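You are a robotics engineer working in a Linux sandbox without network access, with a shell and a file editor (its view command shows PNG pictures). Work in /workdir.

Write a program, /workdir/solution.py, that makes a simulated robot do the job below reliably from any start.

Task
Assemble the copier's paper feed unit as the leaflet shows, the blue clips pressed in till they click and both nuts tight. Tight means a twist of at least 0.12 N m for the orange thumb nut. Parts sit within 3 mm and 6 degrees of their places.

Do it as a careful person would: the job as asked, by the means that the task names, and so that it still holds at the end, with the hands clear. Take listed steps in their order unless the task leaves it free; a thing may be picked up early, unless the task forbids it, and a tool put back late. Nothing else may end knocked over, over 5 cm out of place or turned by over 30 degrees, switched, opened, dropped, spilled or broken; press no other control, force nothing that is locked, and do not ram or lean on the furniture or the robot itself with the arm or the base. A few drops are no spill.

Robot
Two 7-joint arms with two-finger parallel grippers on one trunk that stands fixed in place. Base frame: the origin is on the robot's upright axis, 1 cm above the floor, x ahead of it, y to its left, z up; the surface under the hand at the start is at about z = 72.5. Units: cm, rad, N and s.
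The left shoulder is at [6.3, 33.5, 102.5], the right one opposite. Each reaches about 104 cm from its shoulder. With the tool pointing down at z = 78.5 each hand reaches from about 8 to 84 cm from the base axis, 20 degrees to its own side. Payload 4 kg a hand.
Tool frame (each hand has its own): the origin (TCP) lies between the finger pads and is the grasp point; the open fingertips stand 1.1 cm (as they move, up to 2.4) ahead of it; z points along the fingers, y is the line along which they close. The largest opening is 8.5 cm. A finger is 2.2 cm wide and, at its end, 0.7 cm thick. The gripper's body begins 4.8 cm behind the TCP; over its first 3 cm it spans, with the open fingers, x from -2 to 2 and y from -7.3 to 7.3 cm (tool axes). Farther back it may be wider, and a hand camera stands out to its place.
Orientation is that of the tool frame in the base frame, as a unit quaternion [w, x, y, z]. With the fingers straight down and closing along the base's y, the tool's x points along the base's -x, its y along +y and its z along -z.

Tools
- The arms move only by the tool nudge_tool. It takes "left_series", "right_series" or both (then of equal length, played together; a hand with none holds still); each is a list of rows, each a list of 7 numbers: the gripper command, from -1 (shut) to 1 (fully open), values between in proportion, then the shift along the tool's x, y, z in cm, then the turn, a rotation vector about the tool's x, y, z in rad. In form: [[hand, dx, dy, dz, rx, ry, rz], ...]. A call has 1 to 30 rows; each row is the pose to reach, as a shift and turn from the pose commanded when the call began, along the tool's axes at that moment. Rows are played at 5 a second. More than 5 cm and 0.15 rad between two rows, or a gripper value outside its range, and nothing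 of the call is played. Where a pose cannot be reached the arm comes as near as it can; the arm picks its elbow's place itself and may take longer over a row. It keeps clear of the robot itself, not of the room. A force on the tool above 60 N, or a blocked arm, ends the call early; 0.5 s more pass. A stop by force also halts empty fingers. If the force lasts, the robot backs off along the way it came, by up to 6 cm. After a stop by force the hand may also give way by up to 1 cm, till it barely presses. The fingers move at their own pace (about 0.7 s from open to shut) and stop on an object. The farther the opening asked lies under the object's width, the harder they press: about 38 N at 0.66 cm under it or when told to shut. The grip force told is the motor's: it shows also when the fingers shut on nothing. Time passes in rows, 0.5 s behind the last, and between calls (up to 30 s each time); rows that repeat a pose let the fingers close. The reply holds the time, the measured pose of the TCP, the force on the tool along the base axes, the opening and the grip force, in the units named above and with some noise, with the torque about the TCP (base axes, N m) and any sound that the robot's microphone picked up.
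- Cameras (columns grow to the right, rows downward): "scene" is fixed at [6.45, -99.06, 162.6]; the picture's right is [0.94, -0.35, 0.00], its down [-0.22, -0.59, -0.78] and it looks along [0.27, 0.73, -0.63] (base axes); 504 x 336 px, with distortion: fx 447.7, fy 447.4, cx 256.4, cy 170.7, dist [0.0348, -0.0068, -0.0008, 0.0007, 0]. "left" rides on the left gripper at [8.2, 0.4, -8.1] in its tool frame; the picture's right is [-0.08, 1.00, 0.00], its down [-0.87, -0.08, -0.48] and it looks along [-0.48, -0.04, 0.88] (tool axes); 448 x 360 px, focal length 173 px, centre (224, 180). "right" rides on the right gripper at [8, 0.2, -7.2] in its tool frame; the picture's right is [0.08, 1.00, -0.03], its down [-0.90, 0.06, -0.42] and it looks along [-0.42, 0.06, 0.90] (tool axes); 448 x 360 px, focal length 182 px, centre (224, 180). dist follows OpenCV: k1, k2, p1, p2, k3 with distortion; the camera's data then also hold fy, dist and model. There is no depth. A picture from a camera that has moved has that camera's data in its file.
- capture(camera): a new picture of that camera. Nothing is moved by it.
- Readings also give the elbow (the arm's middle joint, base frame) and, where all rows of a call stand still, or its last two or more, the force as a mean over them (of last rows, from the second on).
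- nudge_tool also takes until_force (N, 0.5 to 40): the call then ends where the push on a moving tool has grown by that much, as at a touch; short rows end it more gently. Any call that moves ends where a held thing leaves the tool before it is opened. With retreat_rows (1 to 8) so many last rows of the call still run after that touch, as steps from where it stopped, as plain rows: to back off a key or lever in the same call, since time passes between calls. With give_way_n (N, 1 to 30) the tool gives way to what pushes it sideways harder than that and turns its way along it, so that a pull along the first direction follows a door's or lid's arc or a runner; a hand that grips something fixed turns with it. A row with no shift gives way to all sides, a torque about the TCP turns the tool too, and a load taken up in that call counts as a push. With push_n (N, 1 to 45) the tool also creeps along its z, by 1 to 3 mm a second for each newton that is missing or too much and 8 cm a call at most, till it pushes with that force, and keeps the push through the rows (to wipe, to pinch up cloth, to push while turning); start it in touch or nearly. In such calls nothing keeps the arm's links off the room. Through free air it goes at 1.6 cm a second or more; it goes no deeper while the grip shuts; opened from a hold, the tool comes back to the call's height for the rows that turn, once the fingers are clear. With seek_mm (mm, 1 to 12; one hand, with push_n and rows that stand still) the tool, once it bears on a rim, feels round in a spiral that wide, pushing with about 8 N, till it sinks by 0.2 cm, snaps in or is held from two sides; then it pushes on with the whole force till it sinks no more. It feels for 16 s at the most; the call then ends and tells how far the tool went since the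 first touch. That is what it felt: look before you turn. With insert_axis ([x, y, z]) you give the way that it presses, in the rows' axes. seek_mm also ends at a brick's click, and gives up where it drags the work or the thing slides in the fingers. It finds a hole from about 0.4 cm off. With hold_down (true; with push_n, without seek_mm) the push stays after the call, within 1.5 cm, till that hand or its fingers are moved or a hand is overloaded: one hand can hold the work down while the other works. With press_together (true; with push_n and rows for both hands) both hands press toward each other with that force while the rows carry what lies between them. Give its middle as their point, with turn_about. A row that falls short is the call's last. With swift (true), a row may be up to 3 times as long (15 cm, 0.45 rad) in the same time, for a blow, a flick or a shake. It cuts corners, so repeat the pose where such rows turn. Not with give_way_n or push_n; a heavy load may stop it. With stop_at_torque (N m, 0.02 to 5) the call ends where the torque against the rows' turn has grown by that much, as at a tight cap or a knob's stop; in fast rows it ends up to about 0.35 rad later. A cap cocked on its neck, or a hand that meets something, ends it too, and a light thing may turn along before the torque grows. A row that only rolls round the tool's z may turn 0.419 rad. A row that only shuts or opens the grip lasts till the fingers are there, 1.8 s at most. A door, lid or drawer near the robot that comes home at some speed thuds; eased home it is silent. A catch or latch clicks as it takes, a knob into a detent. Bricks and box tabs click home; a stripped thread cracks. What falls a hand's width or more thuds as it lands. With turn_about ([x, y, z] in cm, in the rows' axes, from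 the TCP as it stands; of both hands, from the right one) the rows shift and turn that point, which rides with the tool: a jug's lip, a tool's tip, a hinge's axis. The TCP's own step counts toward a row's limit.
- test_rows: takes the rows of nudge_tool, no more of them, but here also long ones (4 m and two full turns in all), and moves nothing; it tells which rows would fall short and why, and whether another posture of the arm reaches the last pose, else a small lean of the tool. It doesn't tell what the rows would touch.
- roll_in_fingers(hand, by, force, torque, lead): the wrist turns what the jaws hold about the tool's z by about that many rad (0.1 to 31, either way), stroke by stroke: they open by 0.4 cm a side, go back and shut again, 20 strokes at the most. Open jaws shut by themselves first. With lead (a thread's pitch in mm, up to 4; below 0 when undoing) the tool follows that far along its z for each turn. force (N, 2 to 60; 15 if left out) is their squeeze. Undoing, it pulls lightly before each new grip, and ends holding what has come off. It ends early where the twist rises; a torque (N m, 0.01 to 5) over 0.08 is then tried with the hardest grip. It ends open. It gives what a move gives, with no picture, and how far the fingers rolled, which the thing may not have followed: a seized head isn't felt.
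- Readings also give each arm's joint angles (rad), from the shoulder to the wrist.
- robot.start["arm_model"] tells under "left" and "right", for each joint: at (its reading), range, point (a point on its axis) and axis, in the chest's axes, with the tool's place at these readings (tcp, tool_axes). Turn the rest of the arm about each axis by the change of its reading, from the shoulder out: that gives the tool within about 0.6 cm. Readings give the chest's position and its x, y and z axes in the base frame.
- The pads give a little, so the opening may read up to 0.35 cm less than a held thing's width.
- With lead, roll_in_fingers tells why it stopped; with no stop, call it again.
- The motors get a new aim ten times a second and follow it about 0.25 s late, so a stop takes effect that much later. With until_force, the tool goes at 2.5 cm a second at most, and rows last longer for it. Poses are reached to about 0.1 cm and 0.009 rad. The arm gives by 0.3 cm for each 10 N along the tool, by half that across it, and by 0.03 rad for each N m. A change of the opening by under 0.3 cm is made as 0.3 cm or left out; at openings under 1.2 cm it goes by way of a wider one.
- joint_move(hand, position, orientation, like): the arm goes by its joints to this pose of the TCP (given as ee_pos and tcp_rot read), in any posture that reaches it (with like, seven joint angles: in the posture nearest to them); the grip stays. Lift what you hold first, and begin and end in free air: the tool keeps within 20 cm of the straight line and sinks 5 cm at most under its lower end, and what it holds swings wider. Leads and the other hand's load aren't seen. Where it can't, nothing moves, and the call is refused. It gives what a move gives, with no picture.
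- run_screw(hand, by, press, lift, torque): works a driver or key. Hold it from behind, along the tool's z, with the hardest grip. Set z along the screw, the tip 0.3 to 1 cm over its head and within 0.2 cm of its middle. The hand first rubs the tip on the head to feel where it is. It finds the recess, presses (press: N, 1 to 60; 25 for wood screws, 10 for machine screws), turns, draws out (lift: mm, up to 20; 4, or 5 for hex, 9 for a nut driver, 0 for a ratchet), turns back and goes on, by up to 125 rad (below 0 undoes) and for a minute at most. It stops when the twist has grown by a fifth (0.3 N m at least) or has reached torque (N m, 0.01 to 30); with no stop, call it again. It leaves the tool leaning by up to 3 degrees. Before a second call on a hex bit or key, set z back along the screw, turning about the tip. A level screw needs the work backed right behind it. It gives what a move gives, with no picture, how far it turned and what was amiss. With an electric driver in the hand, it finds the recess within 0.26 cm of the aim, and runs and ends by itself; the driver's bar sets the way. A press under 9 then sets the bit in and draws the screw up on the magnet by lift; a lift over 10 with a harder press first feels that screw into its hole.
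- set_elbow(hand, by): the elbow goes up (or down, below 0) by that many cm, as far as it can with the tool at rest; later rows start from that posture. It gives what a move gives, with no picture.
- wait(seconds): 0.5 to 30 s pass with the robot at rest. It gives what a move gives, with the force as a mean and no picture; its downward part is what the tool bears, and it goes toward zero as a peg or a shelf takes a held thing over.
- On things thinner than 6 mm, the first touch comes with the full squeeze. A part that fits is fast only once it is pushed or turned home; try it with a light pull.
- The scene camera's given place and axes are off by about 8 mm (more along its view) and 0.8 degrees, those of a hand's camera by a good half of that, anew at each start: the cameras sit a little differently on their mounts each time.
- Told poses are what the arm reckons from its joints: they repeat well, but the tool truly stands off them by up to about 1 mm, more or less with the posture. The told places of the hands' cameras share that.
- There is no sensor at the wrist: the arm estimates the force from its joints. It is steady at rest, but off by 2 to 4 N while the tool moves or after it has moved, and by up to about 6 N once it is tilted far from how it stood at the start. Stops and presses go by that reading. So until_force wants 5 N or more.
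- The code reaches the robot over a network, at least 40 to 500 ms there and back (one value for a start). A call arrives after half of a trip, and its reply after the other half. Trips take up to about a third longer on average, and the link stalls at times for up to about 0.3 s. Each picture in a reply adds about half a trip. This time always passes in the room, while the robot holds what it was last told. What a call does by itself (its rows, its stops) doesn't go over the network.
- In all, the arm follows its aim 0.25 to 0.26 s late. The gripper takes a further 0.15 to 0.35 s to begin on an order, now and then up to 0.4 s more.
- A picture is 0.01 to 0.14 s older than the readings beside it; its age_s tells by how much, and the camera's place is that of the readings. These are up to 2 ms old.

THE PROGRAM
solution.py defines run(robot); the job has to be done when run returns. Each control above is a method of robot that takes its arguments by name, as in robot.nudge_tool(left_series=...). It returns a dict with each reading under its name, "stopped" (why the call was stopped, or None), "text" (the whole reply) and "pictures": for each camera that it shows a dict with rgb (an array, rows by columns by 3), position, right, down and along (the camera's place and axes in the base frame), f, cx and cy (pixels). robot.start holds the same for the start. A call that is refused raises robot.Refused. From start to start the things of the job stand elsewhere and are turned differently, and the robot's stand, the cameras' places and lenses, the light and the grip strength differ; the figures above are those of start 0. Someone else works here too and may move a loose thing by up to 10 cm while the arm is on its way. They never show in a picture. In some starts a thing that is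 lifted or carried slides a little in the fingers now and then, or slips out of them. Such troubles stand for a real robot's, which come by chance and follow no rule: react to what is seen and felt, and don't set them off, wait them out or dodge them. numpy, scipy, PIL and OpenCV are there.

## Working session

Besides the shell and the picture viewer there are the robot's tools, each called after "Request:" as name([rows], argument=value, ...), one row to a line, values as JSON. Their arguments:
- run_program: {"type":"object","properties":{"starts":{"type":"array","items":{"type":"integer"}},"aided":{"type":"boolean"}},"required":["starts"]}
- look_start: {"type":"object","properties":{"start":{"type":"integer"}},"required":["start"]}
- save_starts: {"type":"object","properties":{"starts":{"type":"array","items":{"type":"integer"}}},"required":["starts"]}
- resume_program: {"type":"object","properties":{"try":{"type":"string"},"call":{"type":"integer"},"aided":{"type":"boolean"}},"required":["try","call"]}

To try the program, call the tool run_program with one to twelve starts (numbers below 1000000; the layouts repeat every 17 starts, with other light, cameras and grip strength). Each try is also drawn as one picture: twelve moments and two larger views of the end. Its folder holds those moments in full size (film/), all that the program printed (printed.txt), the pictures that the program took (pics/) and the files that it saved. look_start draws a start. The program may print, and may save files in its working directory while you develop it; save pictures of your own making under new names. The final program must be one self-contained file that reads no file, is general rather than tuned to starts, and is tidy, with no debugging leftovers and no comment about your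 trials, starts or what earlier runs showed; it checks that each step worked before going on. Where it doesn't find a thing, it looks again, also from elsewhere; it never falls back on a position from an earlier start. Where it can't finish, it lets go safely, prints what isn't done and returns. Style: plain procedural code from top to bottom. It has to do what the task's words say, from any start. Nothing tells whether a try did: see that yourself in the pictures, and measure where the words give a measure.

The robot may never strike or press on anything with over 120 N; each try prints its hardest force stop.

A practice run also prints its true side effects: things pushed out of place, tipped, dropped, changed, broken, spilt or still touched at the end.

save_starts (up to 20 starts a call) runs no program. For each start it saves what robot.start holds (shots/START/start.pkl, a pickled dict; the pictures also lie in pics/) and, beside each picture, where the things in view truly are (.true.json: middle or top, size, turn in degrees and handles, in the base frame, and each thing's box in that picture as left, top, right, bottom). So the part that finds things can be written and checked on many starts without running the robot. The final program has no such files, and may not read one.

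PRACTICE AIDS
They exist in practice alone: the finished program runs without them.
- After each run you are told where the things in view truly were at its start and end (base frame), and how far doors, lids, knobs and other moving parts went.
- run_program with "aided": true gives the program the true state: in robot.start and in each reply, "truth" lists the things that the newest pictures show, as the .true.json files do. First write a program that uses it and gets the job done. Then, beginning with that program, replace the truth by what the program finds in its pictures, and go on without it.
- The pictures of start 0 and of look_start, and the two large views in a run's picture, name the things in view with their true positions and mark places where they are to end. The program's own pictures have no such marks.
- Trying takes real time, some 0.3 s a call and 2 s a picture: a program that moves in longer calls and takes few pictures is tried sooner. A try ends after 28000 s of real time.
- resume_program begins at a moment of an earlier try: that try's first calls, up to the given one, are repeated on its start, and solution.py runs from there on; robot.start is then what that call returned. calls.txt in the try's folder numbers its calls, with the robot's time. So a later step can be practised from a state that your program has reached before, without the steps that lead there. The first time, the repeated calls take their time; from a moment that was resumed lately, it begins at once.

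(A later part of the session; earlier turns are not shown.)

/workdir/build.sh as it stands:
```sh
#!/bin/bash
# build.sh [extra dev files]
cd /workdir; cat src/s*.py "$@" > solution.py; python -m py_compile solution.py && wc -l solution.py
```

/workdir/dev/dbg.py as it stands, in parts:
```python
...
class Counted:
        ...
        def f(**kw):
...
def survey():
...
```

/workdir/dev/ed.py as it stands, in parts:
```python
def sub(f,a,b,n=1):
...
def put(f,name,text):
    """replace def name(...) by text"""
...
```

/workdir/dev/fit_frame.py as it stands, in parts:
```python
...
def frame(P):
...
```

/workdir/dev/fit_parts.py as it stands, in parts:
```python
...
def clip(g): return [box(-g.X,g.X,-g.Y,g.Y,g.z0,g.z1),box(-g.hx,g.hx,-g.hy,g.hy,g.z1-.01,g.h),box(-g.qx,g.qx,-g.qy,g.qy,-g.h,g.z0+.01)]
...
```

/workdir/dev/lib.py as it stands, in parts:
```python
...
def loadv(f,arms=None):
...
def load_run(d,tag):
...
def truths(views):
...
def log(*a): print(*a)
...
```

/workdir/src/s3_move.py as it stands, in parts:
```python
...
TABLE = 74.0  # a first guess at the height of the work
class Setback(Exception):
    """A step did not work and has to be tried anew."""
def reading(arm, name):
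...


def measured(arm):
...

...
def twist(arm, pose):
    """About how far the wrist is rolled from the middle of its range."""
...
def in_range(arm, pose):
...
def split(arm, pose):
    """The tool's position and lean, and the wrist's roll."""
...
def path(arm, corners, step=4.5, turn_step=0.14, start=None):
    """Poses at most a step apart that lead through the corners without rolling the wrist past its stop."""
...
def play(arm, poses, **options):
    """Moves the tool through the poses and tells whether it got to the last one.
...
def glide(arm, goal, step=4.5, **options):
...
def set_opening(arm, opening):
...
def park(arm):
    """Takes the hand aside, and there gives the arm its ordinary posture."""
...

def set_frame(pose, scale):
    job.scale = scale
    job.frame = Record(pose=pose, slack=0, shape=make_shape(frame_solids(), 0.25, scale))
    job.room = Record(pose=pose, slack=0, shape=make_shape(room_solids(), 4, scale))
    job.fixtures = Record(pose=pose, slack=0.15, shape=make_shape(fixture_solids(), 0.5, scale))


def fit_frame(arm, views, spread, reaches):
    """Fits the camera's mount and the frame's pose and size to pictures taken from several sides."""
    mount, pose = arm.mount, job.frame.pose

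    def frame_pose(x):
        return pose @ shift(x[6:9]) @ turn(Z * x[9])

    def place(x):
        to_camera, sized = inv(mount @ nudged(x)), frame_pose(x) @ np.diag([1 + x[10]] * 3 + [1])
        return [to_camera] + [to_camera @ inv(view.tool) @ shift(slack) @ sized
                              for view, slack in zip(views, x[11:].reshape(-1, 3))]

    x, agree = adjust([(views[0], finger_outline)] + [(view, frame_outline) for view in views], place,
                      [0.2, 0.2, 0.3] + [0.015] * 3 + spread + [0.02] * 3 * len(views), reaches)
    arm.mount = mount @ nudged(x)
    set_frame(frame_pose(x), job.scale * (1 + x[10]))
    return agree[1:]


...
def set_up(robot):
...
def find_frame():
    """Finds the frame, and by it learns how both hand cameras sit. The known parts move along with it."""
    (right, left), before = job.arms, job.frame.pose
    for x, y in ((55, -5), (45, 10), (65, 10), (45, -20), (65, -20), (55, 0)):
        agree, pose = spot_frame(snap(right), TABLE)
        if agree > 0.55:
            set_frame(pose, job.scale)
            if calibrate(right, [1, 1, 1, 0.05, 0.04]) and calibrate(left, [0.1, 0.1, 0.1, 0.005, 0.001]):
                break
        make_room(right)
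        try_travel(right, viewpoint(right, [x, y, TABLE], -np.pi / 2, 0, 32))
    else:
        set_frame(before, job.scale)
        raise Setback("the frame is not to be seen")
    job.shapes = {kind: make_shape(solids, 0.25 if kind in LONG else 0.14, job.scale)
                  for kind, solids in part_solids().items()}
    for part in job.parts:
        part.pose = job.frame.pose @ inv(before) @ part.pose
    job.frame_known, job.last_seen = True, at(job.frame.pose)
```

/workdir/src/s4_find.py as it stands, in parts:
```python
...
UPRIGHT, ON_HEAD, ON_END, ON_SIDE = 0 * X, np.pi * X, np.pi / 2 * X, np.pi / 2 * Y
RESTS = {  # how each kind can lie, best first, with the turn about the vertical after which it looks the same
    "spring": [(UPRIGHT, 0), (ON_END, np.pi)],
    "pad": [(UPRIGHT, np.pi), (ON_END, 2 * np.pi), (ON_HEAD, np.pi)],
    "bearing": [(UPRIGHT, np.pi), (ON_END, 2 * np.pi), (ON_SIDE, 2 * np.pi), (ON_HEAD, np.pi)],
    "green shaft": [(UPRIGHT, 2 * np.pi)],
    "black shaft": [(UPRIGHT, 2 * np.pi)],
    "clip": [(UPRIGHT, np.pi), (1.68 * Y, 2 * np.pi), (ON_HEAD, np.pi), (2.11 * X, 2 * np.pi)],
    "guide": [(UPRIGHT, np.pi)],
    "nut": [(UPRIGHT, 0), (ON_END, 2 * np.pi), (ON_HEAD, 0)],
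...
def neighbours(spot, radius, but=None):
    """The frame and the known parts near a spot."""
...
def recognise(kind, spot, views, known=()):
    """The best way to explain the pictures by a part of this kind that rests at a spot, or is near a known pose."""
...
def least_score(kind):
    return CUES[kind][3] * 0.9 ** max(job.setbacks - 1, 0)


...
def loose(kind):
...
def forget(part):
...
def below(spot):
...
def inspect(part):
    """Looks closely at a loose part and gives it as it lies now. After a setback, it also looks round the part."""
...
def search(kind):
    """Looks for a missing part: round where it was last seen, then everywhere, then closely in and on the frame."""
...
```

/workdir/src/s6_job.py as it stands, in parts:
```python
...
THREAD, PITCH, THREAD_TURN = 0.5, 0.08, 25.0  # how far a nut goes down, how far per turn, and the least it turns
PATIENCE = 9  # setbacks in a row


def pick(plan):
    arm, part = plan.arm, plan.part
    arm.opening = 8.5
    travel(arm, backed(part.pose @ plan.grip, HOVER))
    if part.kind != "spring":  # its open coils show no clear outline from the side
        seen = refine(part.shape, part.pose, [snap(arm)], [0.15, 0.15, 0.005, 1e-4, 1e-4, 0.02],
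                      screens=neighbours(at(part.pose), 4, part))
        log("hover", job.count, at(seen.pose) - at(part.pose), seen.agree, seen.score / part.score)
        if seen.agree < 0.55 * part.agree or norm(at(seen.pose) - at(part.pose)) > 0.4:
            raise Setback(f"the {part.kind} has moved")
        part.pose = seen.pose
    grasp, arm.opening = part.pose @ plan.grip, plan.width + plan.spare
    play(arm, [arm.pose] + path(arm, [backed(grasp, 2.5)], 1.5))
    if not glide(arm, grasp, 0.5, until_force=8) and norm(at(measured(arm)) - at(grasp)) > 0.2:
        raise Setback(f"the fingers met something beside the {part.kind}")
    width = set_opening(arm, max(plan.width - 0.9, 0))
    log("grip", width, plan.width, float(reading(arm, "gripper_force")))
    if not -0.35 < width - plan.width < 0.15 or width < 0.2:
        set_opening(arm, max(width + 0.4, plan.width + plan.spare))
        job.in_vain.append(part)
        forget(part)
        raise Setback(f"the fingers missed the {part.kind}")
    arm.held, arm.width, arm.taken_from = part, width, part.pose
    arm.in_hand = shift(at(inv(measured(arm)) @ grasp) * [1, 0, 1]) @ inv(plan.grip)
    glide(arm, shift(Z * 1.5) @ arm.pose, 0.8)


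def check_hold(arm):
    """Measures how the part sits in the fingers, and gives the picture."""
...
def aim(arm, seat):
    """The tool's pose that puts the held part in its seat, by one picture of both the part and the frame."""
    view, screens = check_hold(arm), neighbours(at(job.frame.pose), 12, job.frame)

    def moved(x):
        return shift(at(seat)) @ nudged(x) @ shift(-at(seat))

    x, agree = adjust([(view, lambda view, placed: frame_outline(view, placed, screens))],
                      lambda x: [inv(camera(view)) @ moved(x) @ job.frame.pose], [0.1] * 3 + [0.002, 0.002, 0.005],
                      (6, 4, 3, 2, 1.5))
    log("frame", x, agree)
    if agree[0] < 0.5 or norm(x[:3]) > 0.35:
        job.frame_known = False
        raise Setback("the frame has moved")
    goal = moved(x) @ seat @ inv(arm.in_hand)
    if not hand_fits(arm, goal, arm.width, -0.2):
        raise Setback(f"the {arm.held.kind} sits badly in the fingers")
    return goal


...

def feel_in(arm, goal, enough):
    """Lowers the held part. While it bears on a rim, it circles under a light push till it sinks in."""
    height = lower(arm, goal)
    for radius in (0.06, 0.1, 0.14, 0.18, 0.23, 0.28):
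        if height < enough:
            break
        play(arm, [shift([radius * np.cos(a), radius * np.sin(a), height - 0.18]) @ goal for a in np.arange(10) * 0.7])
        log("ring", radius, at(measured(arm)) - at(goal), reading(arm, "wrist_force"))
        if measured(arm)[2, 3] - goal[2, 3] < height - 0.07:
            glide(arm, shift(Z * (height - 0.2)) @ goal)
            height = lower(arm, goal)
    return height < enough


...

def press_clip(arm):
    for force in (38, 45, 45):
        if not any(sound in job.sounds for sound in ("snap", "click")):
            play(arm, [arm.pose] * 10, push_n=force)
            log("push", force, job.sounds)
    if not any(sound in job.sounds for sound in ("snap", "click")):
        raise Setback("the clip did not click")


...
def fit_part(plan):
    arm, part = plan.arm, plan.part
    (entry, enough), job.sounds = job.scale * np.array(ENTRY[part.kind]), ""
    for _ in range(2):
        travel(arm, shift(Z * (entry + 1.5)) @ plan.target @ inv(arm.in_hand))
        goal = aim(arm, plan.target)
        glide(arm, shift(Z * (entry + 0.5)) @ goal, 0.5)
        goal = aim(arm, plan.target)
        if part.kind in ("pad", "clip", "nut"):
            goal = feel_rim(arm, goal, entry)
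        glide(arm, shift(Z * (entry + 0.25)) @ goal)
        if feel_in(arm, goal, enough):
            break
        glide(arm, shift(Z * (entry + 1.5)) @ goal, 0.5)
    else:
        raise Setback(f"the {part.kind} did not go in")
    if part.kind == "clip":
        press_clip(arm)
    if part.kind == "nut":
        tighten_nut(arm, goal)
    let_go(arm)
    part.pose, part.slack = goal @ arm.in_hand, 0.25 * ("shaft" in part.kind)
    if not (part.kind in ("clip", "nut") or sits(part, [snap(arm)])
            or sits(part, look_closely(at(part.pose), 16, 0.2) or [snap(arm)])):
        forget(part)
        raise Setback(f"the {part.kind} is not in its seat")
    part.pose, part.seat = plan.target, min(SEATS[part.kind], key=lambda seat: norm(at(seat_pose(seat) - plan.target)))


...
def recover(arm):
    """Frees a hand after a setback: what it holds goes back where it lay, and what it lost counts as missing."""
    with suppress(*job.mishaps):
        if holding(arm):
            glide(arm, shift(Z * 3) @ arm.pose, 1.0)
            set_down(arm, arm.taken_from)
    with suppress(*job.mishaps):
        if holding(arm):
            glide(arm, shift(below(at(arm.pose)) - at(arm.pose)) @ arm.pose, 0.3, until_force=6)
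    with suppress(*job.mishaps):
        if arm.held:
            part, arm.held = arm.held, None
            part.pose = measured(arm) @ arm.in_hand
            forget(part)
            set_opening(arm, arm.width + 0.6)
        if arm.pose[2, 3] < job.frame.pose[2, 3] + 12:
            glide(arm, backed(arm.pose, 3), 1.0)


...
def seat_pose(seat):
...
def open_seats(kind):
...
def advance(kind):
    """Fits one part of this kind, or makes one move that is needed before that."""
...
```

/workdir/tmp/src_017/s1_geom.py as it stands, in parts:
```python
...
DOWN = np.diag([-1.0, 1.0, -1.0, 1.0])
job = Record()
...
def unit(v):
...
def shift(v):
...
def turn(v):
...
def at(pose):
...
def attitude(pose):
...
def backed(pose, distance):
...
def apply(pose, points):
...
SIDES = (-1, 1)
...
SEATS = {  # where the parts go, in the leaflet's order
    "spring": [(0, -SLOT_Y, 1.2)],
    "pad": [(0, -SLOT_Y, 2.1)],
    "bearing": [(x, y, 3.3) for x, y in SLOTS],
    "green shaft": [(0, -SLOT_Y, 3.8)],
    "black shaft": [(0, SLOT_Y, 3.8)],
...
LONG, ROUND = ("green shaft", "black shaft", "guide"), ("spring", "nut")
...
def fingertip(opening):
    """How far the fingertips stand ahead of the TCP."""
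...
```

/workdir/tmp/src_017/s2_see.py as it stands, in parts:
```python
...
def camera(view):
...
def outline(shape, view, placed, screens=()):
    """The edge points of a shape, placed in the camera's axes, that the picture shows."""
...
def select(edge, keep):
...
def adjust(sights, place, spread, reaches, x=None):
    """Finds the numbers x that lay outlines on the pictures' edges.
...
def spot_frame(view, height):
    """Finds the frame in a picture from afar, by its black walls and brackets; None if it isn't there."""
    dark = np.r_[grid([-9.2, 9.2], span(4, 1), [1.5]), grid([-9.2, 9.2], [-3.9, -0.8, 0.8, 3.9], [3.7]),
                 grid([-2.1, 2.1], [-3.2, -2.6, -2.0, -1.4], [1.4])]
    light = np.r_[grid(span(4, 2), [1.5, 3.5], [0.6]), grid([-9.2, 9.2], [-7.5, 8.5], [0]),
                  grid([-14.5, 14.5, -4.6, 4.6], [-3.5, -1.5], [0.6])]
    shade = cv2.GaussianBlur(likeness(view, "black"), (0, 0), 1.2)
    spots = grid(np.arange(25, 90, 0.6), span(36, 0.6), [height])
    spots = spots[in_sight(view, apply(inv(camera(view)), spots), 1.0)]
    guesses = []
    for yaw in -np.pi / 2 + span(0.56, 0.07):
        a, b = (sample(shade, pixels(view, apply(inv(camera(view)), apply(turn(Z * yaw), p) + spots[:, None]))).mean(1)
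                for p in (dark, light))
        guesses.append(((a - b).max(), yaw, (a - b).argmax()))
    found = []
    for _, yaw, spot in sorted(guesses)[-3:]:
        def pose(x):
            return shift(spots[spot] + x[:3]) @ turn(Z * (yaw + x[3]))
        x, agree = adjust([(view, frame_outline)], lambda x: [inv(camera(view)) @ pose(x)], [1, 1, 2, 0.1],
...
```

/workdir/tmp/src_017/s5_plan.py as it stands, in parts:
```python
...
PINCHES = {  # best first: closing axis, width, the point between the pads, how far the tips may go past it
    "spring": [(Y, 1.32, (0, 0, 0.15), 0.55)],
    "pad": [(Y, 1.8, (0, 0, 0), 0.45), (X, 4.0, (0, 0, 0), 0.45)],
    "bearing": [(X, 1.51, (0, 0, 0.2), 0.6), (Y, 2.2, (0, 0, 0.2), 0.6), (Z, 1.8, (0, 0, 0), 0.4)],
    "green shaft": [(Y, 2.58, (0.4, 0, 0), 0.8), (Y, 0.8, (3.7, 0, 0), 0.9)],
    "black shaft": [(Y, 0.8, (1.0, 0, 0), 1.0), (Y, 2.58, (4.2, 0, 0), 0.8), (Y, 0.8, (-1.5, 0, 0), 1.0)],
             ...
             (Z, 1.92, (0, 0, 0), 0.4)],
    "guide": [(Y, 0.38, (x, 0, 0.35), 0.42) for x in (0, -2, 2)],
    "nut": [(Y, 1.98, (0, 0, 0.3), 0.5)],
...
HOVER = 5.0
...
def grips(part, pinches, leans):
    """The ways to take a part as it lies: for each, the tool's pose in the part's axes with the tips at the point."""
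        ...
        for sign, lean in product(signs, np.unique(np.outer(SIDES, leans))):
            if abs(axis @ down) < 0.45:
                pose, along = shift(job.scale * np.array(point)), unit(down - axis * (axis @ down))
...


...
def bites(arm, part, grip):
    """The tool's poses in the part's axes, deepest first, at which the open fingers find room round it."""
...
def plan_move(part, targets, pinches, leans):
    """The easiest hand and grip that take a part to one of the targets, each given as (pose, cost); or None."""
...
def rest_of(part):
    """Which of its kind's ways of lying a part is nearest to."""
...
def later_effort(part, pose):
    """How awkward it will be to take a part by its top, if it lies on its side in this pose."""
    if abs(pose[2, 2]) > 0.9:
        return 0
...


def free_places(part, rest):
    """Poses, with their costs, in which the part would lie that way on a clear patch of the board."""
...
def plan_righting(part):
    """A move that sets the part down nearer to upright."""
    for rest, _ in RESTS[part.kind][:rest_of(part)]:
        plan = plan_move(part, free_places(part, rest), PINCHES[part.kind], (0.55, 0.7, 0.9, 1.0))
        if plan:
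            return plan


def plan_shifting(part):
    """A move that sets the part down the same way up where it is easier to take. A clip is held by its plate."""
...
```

View /workdir/tmp/a.png

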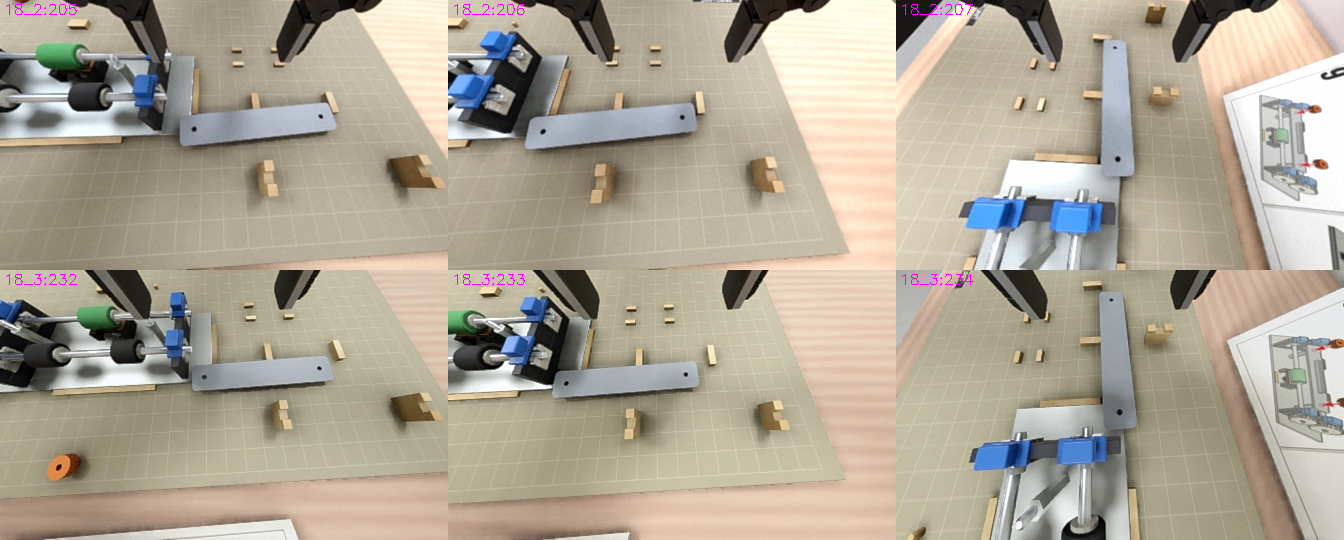

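```bash
cd /workdir/dev; cat > e_.py <<'EOF'
from ed import *
# --- clip press and guarded lifts
put('s6','press_clip','''
def clicked():
    return "snap" in job.sounds or "click" in job.sounds


def press_clip(arm):
    """Presses and eases off. Till the clip clicks, it does so again, harder and rocking it."""
    for force, radius in ((38, 0), (45, 0.15), (45, 0.3)):
        if not clicked():
            play(arm, circle(arm.pose, radius) * (1 + (radius > 0)) + [arm.pose], push_n=force)
            glide(arm, backed(arm.pose, GIVE * norm(reading(arm, "wrist_force"))), 0.5)
            log("push", force, job.sounds, reading(arm, "wrist_force"))
    if not clicked():
        raise Setback("the clip did not click")
''')
sub('s6','''def feel_in(''','''def circle(pose, radius):
    return [shift([radius * np.cos(a), radius * np.sin(a), 0]) @ pose for a in np.arange(10) * 0.7]


def feel_in(''')
sub('s6','''play(arm, [shift([radius * np.cos(a), radius * np.sin(a), height - 0.18]) @ goal for a in np.arange(10) * 0.7])''','''play(arm, circle(shift(Z * (height - 0.18)) @ goal, radius))''')
sub('s6','''        if height < enough:
            break''','''        if height < enough or clicked():
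            break''')
sub('s6','''    return height < enough
''','''    return height < enough or clicked()
''')
sub('s6','''PATIENCE = 9''','''GIVE = 0.042  # how far the arm's aim lies beyond what it presses on, for each newton
PATIENCE = 9''')
sub('s6','''    glide(arm, shift(Z * 1.5) @ arm.pose, 0.8)
''','''    lift(arm, 1.5)
''')
sub('s6','''def pick(plan):''','''def lift(arm, height):
    """Raises the held part, but does not pull on one that is fast."""
    if not any(glide(arm, goal, 0.5, until_force=9) for goal in [shift(Z * height) @ arm.pose]):
        raise Setback(f"the {arm.held.kind} is stuck")


def pick(plan):''')
put('s6','lift','''
def lift(arm, height):
    """Raises the held part, but does not pull on one that is fast."""
    if not glide(arm, shift(Z * height) @ arm.pose, 0.5, until_force=9) and job.reply["stopped"]:
        raise Setback(f"the {arm.held.kind} is stuck")
''')
sub('s6','''            glide(arm, shift(Z * 3) @ arm.pose, 1.0)
            set_down''','''            lift(arm, 3)
            set_down''')
sub('s6','''        glide(arm, shift(Z * (entry + 1.5)) @ goal, 0.5)
''','''        lift(arm, goal[2, 3] + entry + 1.5 - arm.pose[2, 3])
''')
# --- the frame with parts in it
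put('s2','frame_outline','''
def frame_outline(view, placed):
    """The black rims of the frame that its parts leave in sight."""
    moved = camera(view) @ placed @ inv(job.frame.pose)
    screens = [Record(shape=part.shape, pose=moved @ part.pose) for part in job.parts
               if norm(at(part.pose - job.frame.pose)) < 20]
    edge = outline(job.frame.shape, view, placed, screens)
    return select(edge, edge.rim & (edge.colours == "black"))
''')
sub('s6','''    view, screens = check_hold(arm), neighbours(at(job.frame.pose), 12, job.frame)
''','''    view = check_hold(arm)
''')
sub('s6','''adjust([(view, lambda view, placed: frame_outline(view, placed, screens))],
                      lambda x: [inv(camera(view)) @ moved(x) @ job.frame.pose], [0.1] * 3 + [0.002, 0.002, 0.005],
                      (6, 4, 3, 2, 1.5))''','''adjust([(view, frame_outline)], lambda x: [inv(camera(view)) @ moved(x) @ job.frame.pose],
                      [0.1] * 3 + [0.002, 0.002, 0.005], (6, 4, 3, 2, 1.5))''')
sub('s6','agree[0] < 0.5 or','agree[0] < 0.42 or')
sub('s3','''def set_frame(pose, scale):
    job.scale = scale
''','''def set_frame(pose, scale):
    """Places the frame and what stands round it. The known parts move along."""
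    for part in job.parts:
        part.pose = pose @ inv(job.frame.pose) @ part.pose
    job.scale = scale
''')
sub('s3','''    for part in job.parts:
        part.pose = job.frame.pose @ inv(before) @ part.pose
''','')
sub('s3',''' learns how both hand cameras sit. The known parts move along with it."""''',''' learns how both hand cameras sit."""''')
sub('s2','''from afar, by its black walls and brackets; None if it isn't there."""''','''from afar by its black walls; gives how well it agrees, and its pose."""''')
# --- guide on its back
sub('s4','''    "guide": [(UPRIGHT, np.pi)],''','''    "guide": [(UPRIGHT, np.pi), (0.95 * X, 0), (2.62 * X, 2 * np.pi), (ON_HEAD, np.pi)],  # the second tips upright''')
sub('s5','''    "guide": [(Y, 0.38, (x, 0, 0.35), 0.42) for x in (0, -2, 2)],''','''    "guide": [(Y, 0.38, (x, 0, 0.35), 0.42) for x in (0, -2, 2)] + [(Y, 3.0, (x, 0, -0.38), 0.5) for x in (0, -2, 2)]
             + [(unit(Z - 0.15 * a * Y), 0.53, (0, 1.25 * a, -0.38), 0.4) for a in SIDES],''')
sub('s5','''abs(axis @ down) < 0.45:''','''abs(axis @ down) < (0.85 if part.kind == "guide" else 0.45):''')
sub('s5','''PINCHES[part.kind], (0.55, 0.7, 0.9, 1.0))
''','''PINCHES[part.kind], leans)
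''')
sub('s5','''    for rest, _ in RESTS[part.kind][:rest_of(part)]:''','''    leans = [0] if part.kind in LONG else [0.55, 0.7, 0.9, 1.0]
    for rest, _ in RESTS[part.kind][:rest_of(part)]:''')
sub('s4','''0.9 ** max(job.setbacks - 1, 0)''','''0.9 ** np.clip(job.setbacks - 1, 0, 3)''')
EOF
python e_.py; echo "job.parts=[]" >> lib.py
cat > t_guide.py <<'EOF'
from lib import *
import re
full=RESTS['guide'][:]
for d in sys.argv[1:]:
    ns=[int(m) for m in re.findall(r'inspect guide (\d+)',open(d+'/log.txt').read())][:3 if '018_start1' in d else 2]
    for n in ns:
        V=[loadv(d+'/v%03d.pkl'%(n-k)) for k in (1,0)]
        p=loose('guide')[0]; forget(p); out=[]; t=time.time()
        for r in ([full[0]],full[2:]):
            RESTS['guide']=r; f=recognise('guide',below(at(p.pose)),V); out.append('%.1f/%.2f z%.2f t%d'%(f.score,f.agree,at(inv(job.frame.pose)@f.pose)[2],np.degrees(np.arccos(f.pose[2,2]))))
        T=[t_['tilt'] for k,t_ in truths(V).items() if k[0]=='guide']
        print(d[8:],n,T,out,'%.0fs'%(time.time()-t),flush=True)
EOF
(python t_guide.py ../runs/01[48]* & python t_guide.py ../runs/01[57]*; wait) | sort
```

```text
014_start0 158 [0] ['35.4/0.86 z1.41 t0', '25.1/0.85 z0.69 t179'] 1s
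014_start13 148 [0] ['28.6/0.82 z1.46 t0', '21.1/0.90 z0.76 t179'] 1s
014_start2 152 [0] ['38.8/0.88 z1.49 t0', '28.6/0.88 z0.74 t179'] 1s
014_start5 152 [4] ['31.7/0.74 z0.83 t0', '22.7/0.71 z0.19 t179'] 1s
014_start8 196 [0] ['40.0/0.91 z1.45 t0', '28.7/0.92 z0.72 t179'] 1s
015_start1 150 [0] ['35.8/0.92 z1.43 t0', '25.7/0.92 z0.71 t179'] 1s
015_start1001 139 [18] ['32.7/0.88 z0.95 t17', '22.5/0.94 z0.26 t161'] 1s
015_start1001 145 [18] ['29.9/0.69 z1.19 t0', '22.7/0.75 z0.56 t179'] 1s
015_start3 135 [0] ['38.4/0.89 z1.43 t0', '27.6/0.93 z0.69 t179'] 1s
015_start6 162 [0] ['38.2/0.86 z1.44 t0', '27.0/0.86 z0.70 t179'] 1s
015_start7 178 [0] ['34.6/0.88 z1.37 t0', '24.6/0.87 z0.68 t179'] 1s
015_start999009 172 [0] ['39.7/0.87 z1.37 t0', '28.5/0.84 z0.66 t179'] 1s
017_start10 137 [0] ['33.6/0.86 z1.46 t0', '24.0/0.82 z0.72 t179'] 1s
017_start11 132 [5] ['30.4/0.77 z1.26 t5', '20.4/0.65 z0.48 t179'] 1s
017_start12 128 [0] ['34.2/0.81 z1.47 t0', '25.7/0.79 z0.74 t179'] 1s
017_start14 138 [0] ['37.8/0.80 z1.40 t0', '26.9/0.76 z0.66 t179'] 1s
017_start16 138 [0] ['34.8/0.84 z1.46 t0', '25.4/0.82 z0.72 t179'] 1s
017_start9 132 [0] ['29.8/0.88 z1.46 t0', '22.5/0.87 z0.76 t179'] 1s
017_start9 139 [0] ['25.6/0.80 z0.56 t0', '19.2/0.87 z-0.13 t179'] 1s
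018_start0 236 [0] ['36.1/0.86 z1.44 t0', '25.1/0.85 z0.71 t179'] 1s
018_start0 243 [16] ['31.5/0.81 z2.74 t16', '22.0/0.80 z1.88 t164'] 1s
018_start1 172 [0] ['35.8/0.91 z1.38 t0', '25.4/0.92 z0.66 t179'] 1s
018_start1 179 [16] ['30.9/0.88 z2.64 t15', '20.9/0.85 z1.78 t165'] 1s
018_start1 186 [0] ['30.0/0.72 z0.49 t0', '21.2/0.67 z-0.23 t179'] 1s
018_start2 199 [0] ['38.3/0.89 z1.53 t0', '28.4/0.88 z0.79 t179'] 1s
018_start2 206 [175] ['24.1/0.55 z1.54 t0', '28.3/0.76 z0.81 t179'] 1s
018_start3 226 [0] ['39.3/0.92 z1.44 t0', '28.1/0.93 z0.71 t179'] 1s
018_start3 233 [176] ['23.6/0.60 z1.41 t0', '27.9/0.84 z0.71 t179'] 1s
018_start4 183 [0] ['35.2/0.73 z1.39 t0', '24.9/0.71 z0.68 t179'] 1s
```

```bash
cd /workdir/dev; cat > t_flip.py <<'EOF'
from lib import *
class R:
    Refused=KeyError
    def test_rows(s,**k): return dict(text='')
import lib; lib.make_room=lambda a:0; lib.log=lambda *a:0
for d,n in (('../runs/018_start2',206),('../runs/018_start3',233)):
    S=load_run(d,'survey'); job.arms=[S[-1].arm,S[0].arm]; job.robot=R()
    V=[loadv(d+'/v%03d.pkl'%(n-k)) for k in (1,0)]
    for a in job.arms: a.pose=a.home; job.reply[a.name+'_joint angles']=[0]*7
    p=loose('guide')[0]; forget(p); p=recognise('guide',below(at(p.pose)),V); job.parts.append(p)
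    for k in range(5):
        r=rest_of(p); t=time.time()
        if r==0: break
        plan=plan_righting(p) or plan_shifting(p)
        if not plan: print('STUCK',r); break
        p0=p.pose; p.pose=plan.target
        print(r,'>',rest_of(p),plan.arm.name,plan.width,plan.spare,split(plan.arm,p0@plan.grip),split(plan.arm,p.pose@plan.grip),at(inv(job.frame.pose)@p.pose),at(plan.grip@shift(Z*fingertip(plan.width))),'%.0fs'%(time.time()-t))
EOF
python t_flip.py & cat > t_ff.py <<'EOF'
from lib import *
for d,ns in (('018_start5',range(157,164)),('018_start3',range(247,256)),('018_start2',range(223,232))):
    out=[]
    for n in ns:
        v=loadv('../runs/%s/v%03d.pkl'%(d,n)); a,p=spot_frame(v,TABLE); out.append('%.2f%s'%(a,(at(p)-at(job.frame.pose)).round(1).tolist()))
    print(d,*out)
EOF
python t_ff.py; wait
```

```text
018_start5 0.12[-20.1, -27.9, -0.6] 0.06[-20.9, 1.4, -0.5] 0.69[7.5, -19.2, -0.1] 0.66[7.5, -19.2, -0.1] 0.12[-20.3, -14.6, -0.9] 0.05[-20.2, -32.7, -1.0] 0.10[-21.9, 7.3, -1.5]
018_start3 0.27[0.7, -1.9, -1.3] 0.25[-33.2, -12.6, 0.5] 0.22[-23.5, -9.9, 0.5] 0.52[-0.3, 0.1, -1.2] 0.83[-0.0, 0.2, -0.1] 0.12[-30.3, -28.1, -0.8] 0.24[-35.2, -21.1, -2.0] 0.21[-33.1, -27.3, -0.4] 0.27[-31.6, -27.7, -1.3]
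018_start2 0.11[1.5, 14.1, -0.4] 0.22[-26.0, -12.4, 1.2] 0.23[-20.4, -10.6, -0.0] 0.25[2.4, -8.8, 1.1] 0.80[-0.2, 0.1, -0.0] 0.12[-20.9, -24.7, 1.0] 0.11[-26.8, -21.8, 0.1] 0.24[-25.7, -14.0, 1.5] 0.06[-20.9, -33.7, 0.3]
3 > 3 left 2.9542863522311302 1.0 [54.205 19.711 77.125 -0.     0.     0.     1.21 ] [41.857 32.861 76.89   0.     0.    -0.     1.552] [-33.     -8.      0.571] [ 0.     0.    -0.232] 4s
3 > 3 left 2.9542863522311302 1.0 [41.857 32.861 76.54   0.     0.    -0.    -1.589] [41.857 32.861 76.54   0.     0.    -0.    -1.589] [-33.     -8.      0.571] [-0.     0.     0.118] 3s
3 > 3 left 2.9542863522311302 1.0 [41.857 32.861 76.54   0.     0.    -0.    -1.589] [41.857 32.861 76.54   0.     0.    -0.    -1.589] [-33.     -8.      0.571] [-0.     0.     0.118] 3s
3 > 3 left 2.9542863522311302 1.0 [41.857 32.861 76.54   0.     0.    -0.    -1.589] [41.857 32.861 76.54   0.     0.    -0.    -1.589] [-33.     -8.      0.571] [-0.     0.     0.118] 3s
3 > 3 left 2.9542863522311302 1.0 [41.857 32.861 76.54   0.     0.    -0.    -1.589] [41.857 32.861 76.54   0.     0.    -0.    -1.589] [-33.     -8.      0.571] [-0.     0.     0.118] 3s
3 > 3 left 2.921542657762278 1.0 [64.846 12.925 77.721  0.     0.    -0.     1.239] [52.67  28.074 77.576  0.    -0.     0.     1.455] [-33.     -8.      0.565] [-1.948  0.     0.117] 2s
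3 > 3 left 2.921542657762278 1.0 [52.67  30.021 77.576 -0.    -0.     0.    -1.645] [52.67  30.021 77.576 -0.    -0.     0.    -1.645] [-33.     -8.      0.565] [0.    0.    0.117] 3s
3 > 3 left 2.921542657762278 1.0 [52.67  30.021 77.576 -0.    -0.     0.    -1.645] [52.67  30.021 77.576 -0.    -0.     0.    -1.645] [-33.     -8.      0.565] [0.    0.    0.117] 3s
3 > 3 left 2.921542657762278 1.0 [52.67  30.021 77.576 -0.    -0.     0.    -1.645] [52.67  30.021 77.576 -0.    -0.     0.    -1.645] [-33.     -8.      0.565] [0.    0.    0.117] 3s
3 > 3 left 2.921542657762278 1.0 [52.67  30.021 77.576 -0.    -0.     0.    -1.645] [52.67  30.021 77.576 -0.    -0.     0.    -1.645] [-33.     -8.      0.565] [0.    0.    0.117] 3s
```

```bash
cd /workdir/dev; cat > e_.py <<'EOF'
from ed import *
sub('s4','''(2.62 * X, 2 * np.pi), (ON_HEAD, np.pi)],  # the second tips upright''','''(2.62 * X, 2 * np.pi), (2.92 * X, 0), (ON_HEAD, np.pi)],''')
sub('s4','''    "guide": [(UPRIGHT, np.pi), (0.95''','''    # set down in its second or fourth way, the guide tips into the one before
    "guide": [(UPRIGHT, np.pi), (0.95''')
EOF
python e_.py; cat >> t_flip.py <<'EOF'
        if rest_of(p)==3: p.pose=shift(Z*0.0)@p.pose@turn(-X*0.3*np.sign(p.pose[2,1])); p.pose=shift(Z*(job.frame.pose[2,3]-apply(p.pose,p.shape.corners)[:,2].min()))@p.pose
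        if rest_of(p)==1: break
EOF
python t_flip.py
```

```text
4 > 3 left 2.9542863522311302 1.0 [54.205 19.711 77.125 -0.     0.     0.     1.21 ] [42.43  32.861 76.854  0.     0.222 -0.     1.555] [-33.     -8.      0.598] [ 0.     0.    -0.232] 3s
STUCK 2
4 > 3 left 2.921542657762278 1.0 [64.846 12.925 77.861  0.     0.    -0.     1.239] [54.092 28.59  77.685  0.192 -0.111  0.     0.305] [-33.     -8.      0.592] [-1.948  0.    -0.023] 2s
2 > 1 left 0.5161392028713357 1.0 [53.964 32.263 77.622 -0.78   0.45   0.     0.673] [52.67  27.487 78.614  0.77  -0.     0.    -0.421] [-33.     -8.      1.517] [-0.     0.971 -0.333] 0s
```

```bash
cd /workdir/dev; cat > t_flip2.py <<'EOF'
from lib import *
class R:
    Refused=KeyError
    def test_rows(s,**k): return dict(text='')
import lib; lib.make_room=lambda a:0; lib.log=lambda *a:0
d,n='../runs/018_start2',206
S=load_run(d,'survey'); job.arms=[S[-1].arm,S[0].arm]; job.robot=R()
V=[loadv(d+'/v%03d.pkl'%(n-k)) for k in (1,0)]
for a in job.arms: a.pose=a.home; job.reply[a.name+'_joint angles']=[0]*7
p=loose('guide')[0]
for k,(pose,cost) in enumerate(free_places(p,2.62*X)):
    p.pose=pose; s=''
    for arm,g in product(job.arms,grips(p,PINCHES['guide'][-2:],[0])):
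        st=pose@g.pose
        if in_range(arm,st) and in_range(arm,backed(st,HOVER)): s+=arm.name[0]+str(len(list(bites(arm,p,g))))
    plan=plan_righting(p)
    if k%12==0: print('\n',at(inv(job.frame.pose)@pose).round(),end=' ')
    print('%.1f:%s%s'%(cost,s,'+' if plan else '-'),end=' ')
EOF
python t_flip2.py
```

```text
 [-33.  -8.   1.] 4.4:l0l45+ 4.5:r0r45l0l0l45l45+ 11.4:l0l0l0l0- 11.4:l0l0- 11.4:l0l0l45l45+ 4.9:l0l0l45l45+ 4.4:l0l45+ 4.2:l45+ 11.4:- 11.4:- 11.4:- 4.3:l0l45+ 
 [33. -2.  1.] 5.1:r0r45+ 5.7:r0r0r45r45+ 12.1:- 12.1:- 12.1:- 5.6:r0r0r18r18l0l18+ 5.2:r0r45l0+ 4.8:r0r45+ 12.1:- 12.1:- 12.1:- 4.8:r0r45+ 
 [ 33. -11.   1.] 5.2:r0r45+ 5.6:r0r0r45r45+ 12.1:r0r0r45r45+ 12.1:r0r0r45r45+ 12.1:r0r0r45r45+ 5.2:r0r0r45r45l0l45+ 5.2:r0r45+ 5.3:r0r45+ 12.1:- 12.1:- 12.1:- 5.0:r45+ 
```

```bash
cd /workdir/dev; cat > e_.py <<'EOF'
from ed import *
sub('s5','''abs(pose[2, 2]) > 0.9:''','''abs(pose[2, 2]) > 0.99:''')
sub('s5','''(0, 1.25 * a, -0.38), 0.4) for a in SIDES],''','''(0, 1.25 * a, -0.38), 0.4) for a in SIDES]
             + [(unit(Y + 0.55 * a * Z), 2.85, (0, 0, -0.38), 0.9) for a in SIDES],''')
EOF
python e_.py; python t_flip.py; sed -i "s/plan=plan_righting(p)/plan=plan_righting(p); sh=plan or plan_shifting(p); s=('' if plan else str(sh and (round(sh.width,1),round(at(sh.grip@shift(Z*fingertip(sh.width)))[2],1))).replace('np.float64',''))/" t_flip2.py; python t_flip2.py
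```

```text
4 > 3 left 2.9542863522311302 1.0 [54.205 19.711 77.125 -0.     0.     0.     1.21 ] [42.143 32.365 76.854  0.192  0.111 -0.    -0.667] [-33.     -8.      0.598] [ 0.     0.    -0.232] 3s
2 > 1 left 0.5219239222274997 1.0 [40.586 35.061 76.554 -0.78  -0.45   0.     0.324] [43.104 30.701 77.548  0.667  0.385 -0.    -0.811] [-33.     -8.      1.534] [-0.     0.911 -0.326] 0s
4 > 3 left 2.921542657762278 1.0 [64.846 12.925 77.861  0.     0.    -0.     1.239] [54.621 29.505 77.685 -0.192  0.111  0.     0.529] [-33.     -8.      0.592] [-1.948  0.    -0.023] 2s
2 > 1 left 0.5161392028713357 1.0 [51.376 27.78  77.622  0.78  -0.45   0.    -0.196] [53.937 32.216 78.614 -0.667  0.385  0.     0.663] [-33.     -8.      1.517] [-0.    -0.971 -0.333] 0s

 [-33.  -8.   1.] 4.4:+ 4.5:+ 11.4:((2.8), (0.3))- 11.4:((2.8), (0.3))- 11.4:+ 4.9:+ 4.4:+ 4.2:+ 11.4:((2.8), (0.3))- 11.4:((2.8), (0.3))- 11.4:((2.8), (0.3))- 4.3:+ 
 [33. -2.  1.] 5.1:+ 5.7:+ 12.1:((2.8), (0.3))- 12.1:((2.8), (0.3))- 12.1:((2.8), (0.3))- 5.6:+ 5.2:+ 4.8:+ 12.1:((2.8), (0.3))- 12.1:((2.8), (0.3))- 12.1:((2.8), (0.3))- 4.8:+ 
 [ 33. -11.   1.] 5.2:+ 5.6:+ 12.1:+ 12.1:+ 12.1:+ 5.2:+ 5.2:+ 5.3:+ 12.1:((2.8), (0.3))- 12.1:((2.8), (0.3))- 12.1:((2.8), (0.3))- 5.0:+ 
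```

```bash
cd /workdir; cat > dev/x10.py <<'EOF'

def run(robot):
    set_up(Counted(robot)); find_frame(); survey()
    for k in range(6):
        try:
            if not loose("guide"): search("guide")
            part = inspect(loose("guide")[0])
            if rest_of(part) >= 2: break
            plan = plan_move(part, [(seat_pose(SEATS["guide"][0]), 0)], PINCHES["guide"][:3], [0]); arm = plan.arm
            pick(plan)
            spot = apply(job.frame.pose, [-2, 11, 9.5])
            goals = [shift(spot) @ attitude(job.frame.pose) @ turn(X * 1.65) @ turn(Z * z) @ DOWN for z in (0, np.pi)]
            goal = min(goals, key=lambda g: abs(twist(arm, g)))
            spot = apply(job.frame.pose, [arm.side * -20, -1, 10])
            goals = [shift(spot) @ turn(X * -arm.side * (1.75 + 0.1 * k)) @ turn(Z * z) @ DOWN for z in (0, np.pi)]
            goal = shift(Z * (3 + 2 * k)) @ min(goals, key=lambda g: abs(twist(arm, g)))
            play(arm, path(arm, [shift(Z * 14) @ arm.pose, shift(Z * 3) @ goal, goal]))
            log("DROP", at(measured(arm) - goal), reading(arm, "joint angles"), reading(arm, "elbow"))
            arm.held = None; part.pose = measured(arm) @ arm.in_hand; forget(part); set_opening(arm, 8.5)
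            play(arm, path(arm, [backed(arm.pose, 4), shift(Z * 8) @ backed(arm.pose, 4)])); park(arm)
        except Setback as e:
            log("SETBACK", e); [recover(a) for a in job.arms]
    for k in range(9):
        if not open_seats("guide"): break
        try: advance("guide"); job.setbacks = 0
        except Setback as e:
            log("SETBACK", e); job.setbacks += 1; [recover(a) for a in job.arms]
    log("END", open_seats("guide"))
EOF
./build.sh dev/dbg.py dev/x10.py
```

```text
1669 solution.py
```

Request:
run_program(starts=[3,4,10], aided=true)

```text
start 3: the program ran to its end; ended at 548 s after 332 calls; force stops 0; side effects: feed guide was dropped, not set down; picture: runs/020_start3/film.png
truly, at the start (base frame, cm): pad spring middle [49.1, -12.6, 75.4], turned 28.0 degrees; cork separation pad middle [48.9, -6.8, 75.8], turned -92.0 degrees; white bearing middle [41.0, 22.2, 75.1], turned 0.0 degrees; white bearing middle [45.4, 26.1, 75.7], turned -43.0 degrees; white bearing middle [61.6, -39.3, 75.7], turned 108.0 degrees; white bearing middle [72.8, -15.9, 75.6], turned 39.0 degrees; green pick roller shaft middle [69.7, 22.2, 77.5], turned -92.0 degrees; black transport roller shaft middle [68.1, -30.0, 77.5], turned -92.0 degrees; paper guide middle [62.4, 20.6, 76.2], turned -92.0 degrees; blue bearing clip middle [42.0, -16.3, 75.4], turned -94.0 degrees; blue bearing clip middle [47.3, 11.1, 75.4], turned -66.0 degrees; blue bearing clip middle [45.1, -0.9, 75.4], turned -127.0 degrees; blue bearing clip middle [40.0, -25.6, 74.9], turned 178.0 degrees; orange thumb nut middle [72.3, -5.0, 75.5], turned -132.0 degrees; orange thumb nut middle [51.6, -26.0, 75.5], turned -49.0 degrees; feed unit frame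 middle [59.7, -3.2, 78.0], turned -92.0 degrees
truly, at the end (base frame, cm): pad spring middle [49.1, -12.6, 75.4], turned 28.0 degrees; cork separation pad middle [48.9, -6.8, 75.8], turned -92.0 degrees; white bearing middle [41.0, 22.2, 75.1], turned 0.0 degrees; white bearing middle [45.4, 26.1, 75.7], turned -43.0 degrees; white bearing middle [61.6, -39.3, 75.7], turned 108.0 degrees; green pick roller shaft middle [69.7, 22.2, 77.5], turned -92.0 degrees; black transport roller shaft middle [68.1, -30.0, 77.5], turned -92.0 degrees; paper guide middle [58.0, 11.1, 75.4], turned -3.0 degrees; blue bearing clip middle [42.0, -16.3, 75.4], turned -94.0 degrees; blue bearing clip middle [47.3, 11.1, 75.4], turned -66.0 degrees; blue bearing clip middle [45.1, -0.9, 75.4], turned -127.0 degrees; blue bearing clip middle [40.0, -25.6, 74.9], turned 178.0 degrees; orange thumb nut middle [72.3, -5.0, 75.5], turned -132.0 degrees; orange thumb nut middle [51.6, -26.0, 75.5], turned -49.0 degrees; feed unit frame middle [59.7, -3.2, 78.0], turned -92.0 degrees; feed unit job board middle [58.2, -3.1, 75.9], turned -92.0 degrees

start 4: the program ran to its end; ended at 306 s after 203 calls; force stops 0; side effects: none; picture: runs/020_start4/film.png
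truly, at the start (base frame, cm): pad spring middle [43.9, -1.6, 75.2], turned 122.0 degrees; cork separation pad middle [40.9, -7.2, 75.7], turned -85.0 degrees; white bearing middle [34.5, 0.1, 75.5], turned 95.0 degrees; white bearing middle [32.8, 26.7, 75.5], turned 139.0 degrees; white bearing middle [35.4, -3.9, 75.5], turned 146.0 degrees; white bearing middle [35.3, -10.4, 75.5], turned -15.0 degrees; green pick roller shaft middle [57.8, 22.8, 77.3], turned 95.0 degrees; black transport roller shaft middle [61.9, -27.5, 77.3], turned -85.0 degrees; paper guide middle [50.9, 20.5, 76.0], turned -85.0 degrees; blue bearing clip middle [64.8, -10.8, 75.3], turned 121.0 degrees; blue bearing clip middle [41.8, 10.9, 75.3], turned 12.0 degrees; blue bearing clip middle [57.8, 3.1, 75.3], turned 159.0 degrees; blue bearing clip middle [62.3, 2.6, 75.3], turned -157.0 degrees; orange thumb nut middle [49.5, -22.9, 75.3], turned -50.0 degrees; orange thumb nut middle [59.6, -14.8, 75.3], turned 81.0 degrees; feed unit frame middle [50.9, -2.6, 77.8], turned -85.0 degrees
truly, at the end (base frame, cm): pad spring middle [43.9, -1.6, 75.2], turned 122.0 degrees; cork separation pad middle [40.9, -7.2, 75.7], turned -85.0 degrees; white bearing middle [34.5, 0.1, 75.5], turned 95.0 degrees; white bearing middle [32.8, 26.7, 75.5], turned 139.0 degrees; white bearing middle [35.4, -3.9, 75.5], turned 146.0 degrees; white bearing middle [35.3, -10.4, 75.5], turned -15.0 degrees; green pick roller shaft middle [57.8, 22.8, 77.3], turned 95.0 degrees; black transport roller shaft middle [61.9, -27.5, 77.3], turned -85.0 degrees; paper guide middle [51.0, -2.6, 80.3], turned 95.0 degrees; blue bearing clip middle [64.8, -10.8, 75.3], turned 121.0 degrees; blue bearing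 clip middle [41.9, 8.1, 75.3], turned 37.0 degrees; blue bearing clip middle [57.8, 3.1, 75.3], turned 159.0 degrees; blue bearing clip middle [62.3, 2.6, 75.3], turned -157.0 degrees; orange thumb nut middle [49.5, -22.9, 75.3], turned -50.0 degrees; orange thumb nut middle [59.6, -14.8, 75.3], turned 81.0 degrees; feed unit frame middle [50.9, -2.6, 77.8], turned -85.0 degrees

start 10: the program ran to its end; ended at 1769 s after 1244 calls; force stops 0; side effects: feed guide was dropped, not set down; picture: runs/020_start10/film.png
truly, at the start (base frame, cm): pad spring middle [50.1, 8.5, 75.1], turned 94.0 degrees; cork separation pad middle [49.2, -4.2, 75.6], turned -84.0 degrees; white bearing middle [41.7, 20.9, 75.4], turned -127.0 degrees; white bearing middle [41.2, 13.3, 75.4], turned 167.0 degrees; white bearing middle [72.9, -11.6, 75.4], turned 109.0 degrees; white bearing middle [46.5, -19.5, 75.4], turned 129.0 degrees; green pick roller shaft middle [65.9, 26.9, 77.2], turned -84.0 degrees; black transport roller shaft middle [71.0, -24.5, 77.2], turned -84.0 degrees; paper guide middle [58.0, 23.0, 76.0], turned 112.0 degrees; blue bearing clip middle [44.8, 1.6, 75.2], turned 48.0 degrees; blue bearing clip middle [42.8, 9.6, 75.2], turned 135.0 degrees; blue bearing clip middle [73.7, -0.8, 75.2], turned 75.0 degrees; blue bearing clip middle [43.3, -27.9, 74.7], turned -174.0 degrees; orange thumb nut middle [67.8, -11.3, 75.2], turned 34.0 degrees; orange thumb nut middle [68.9, 6.6, 75.2], turned -93.0 degrees; feed unit frame middle [59.3, 0.7, 77.7], turned -84.0 degrees
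truly, at the end (base frame, cm): pad spring middle [50.1, 8.5, 75.1], turned 94.0 degrees; cork separation pad middle [49.1, -4.2, 75.6], turned -84.0 degrees; white bearing middle [41.7, 20.9, 75.4], turned -127.0 degrees; white bearing middle [41.1, 13.3, 75.4], turned 167.0 degrees; white bearing middle [72.9, -11.6, 75.4], turned 109.0 degrees; white bearing middle [46.5, -19.5, 75.4], turned 129.0 degrees; green pick roller shaft middle [65.9, 26.9, 77.2], turned -84.0 degrees; black transport roller shaft middle [71.0, -24.5, 77.2], turned -84.0 degrees; paper guide middle [56.2, 14.7, 75.1], turned -171.0 degrees; blue bearing clip middle [44.8, 1.6, 75.2], turned 48.0 degrees; blue bearing clip middle [42.8, 9.6, 75.2], turned 135.0 degrees; blue bearing clip middle [73.7, -0.8, 75.2], turned 75.0 degrees; blue bearing clip middle [43.3, -27.9, 74.7], turned -174.0 degrees; orange thumb nut middle [67.7, -11.3, 75.2], turned 34.0 degrees; orange thumb nut middle [68.8, 6.6, 75.2], turned -93.0 degrees; feed unit frame middle [59.3, 0.7, 77.7], turned -84.0 degrees
```

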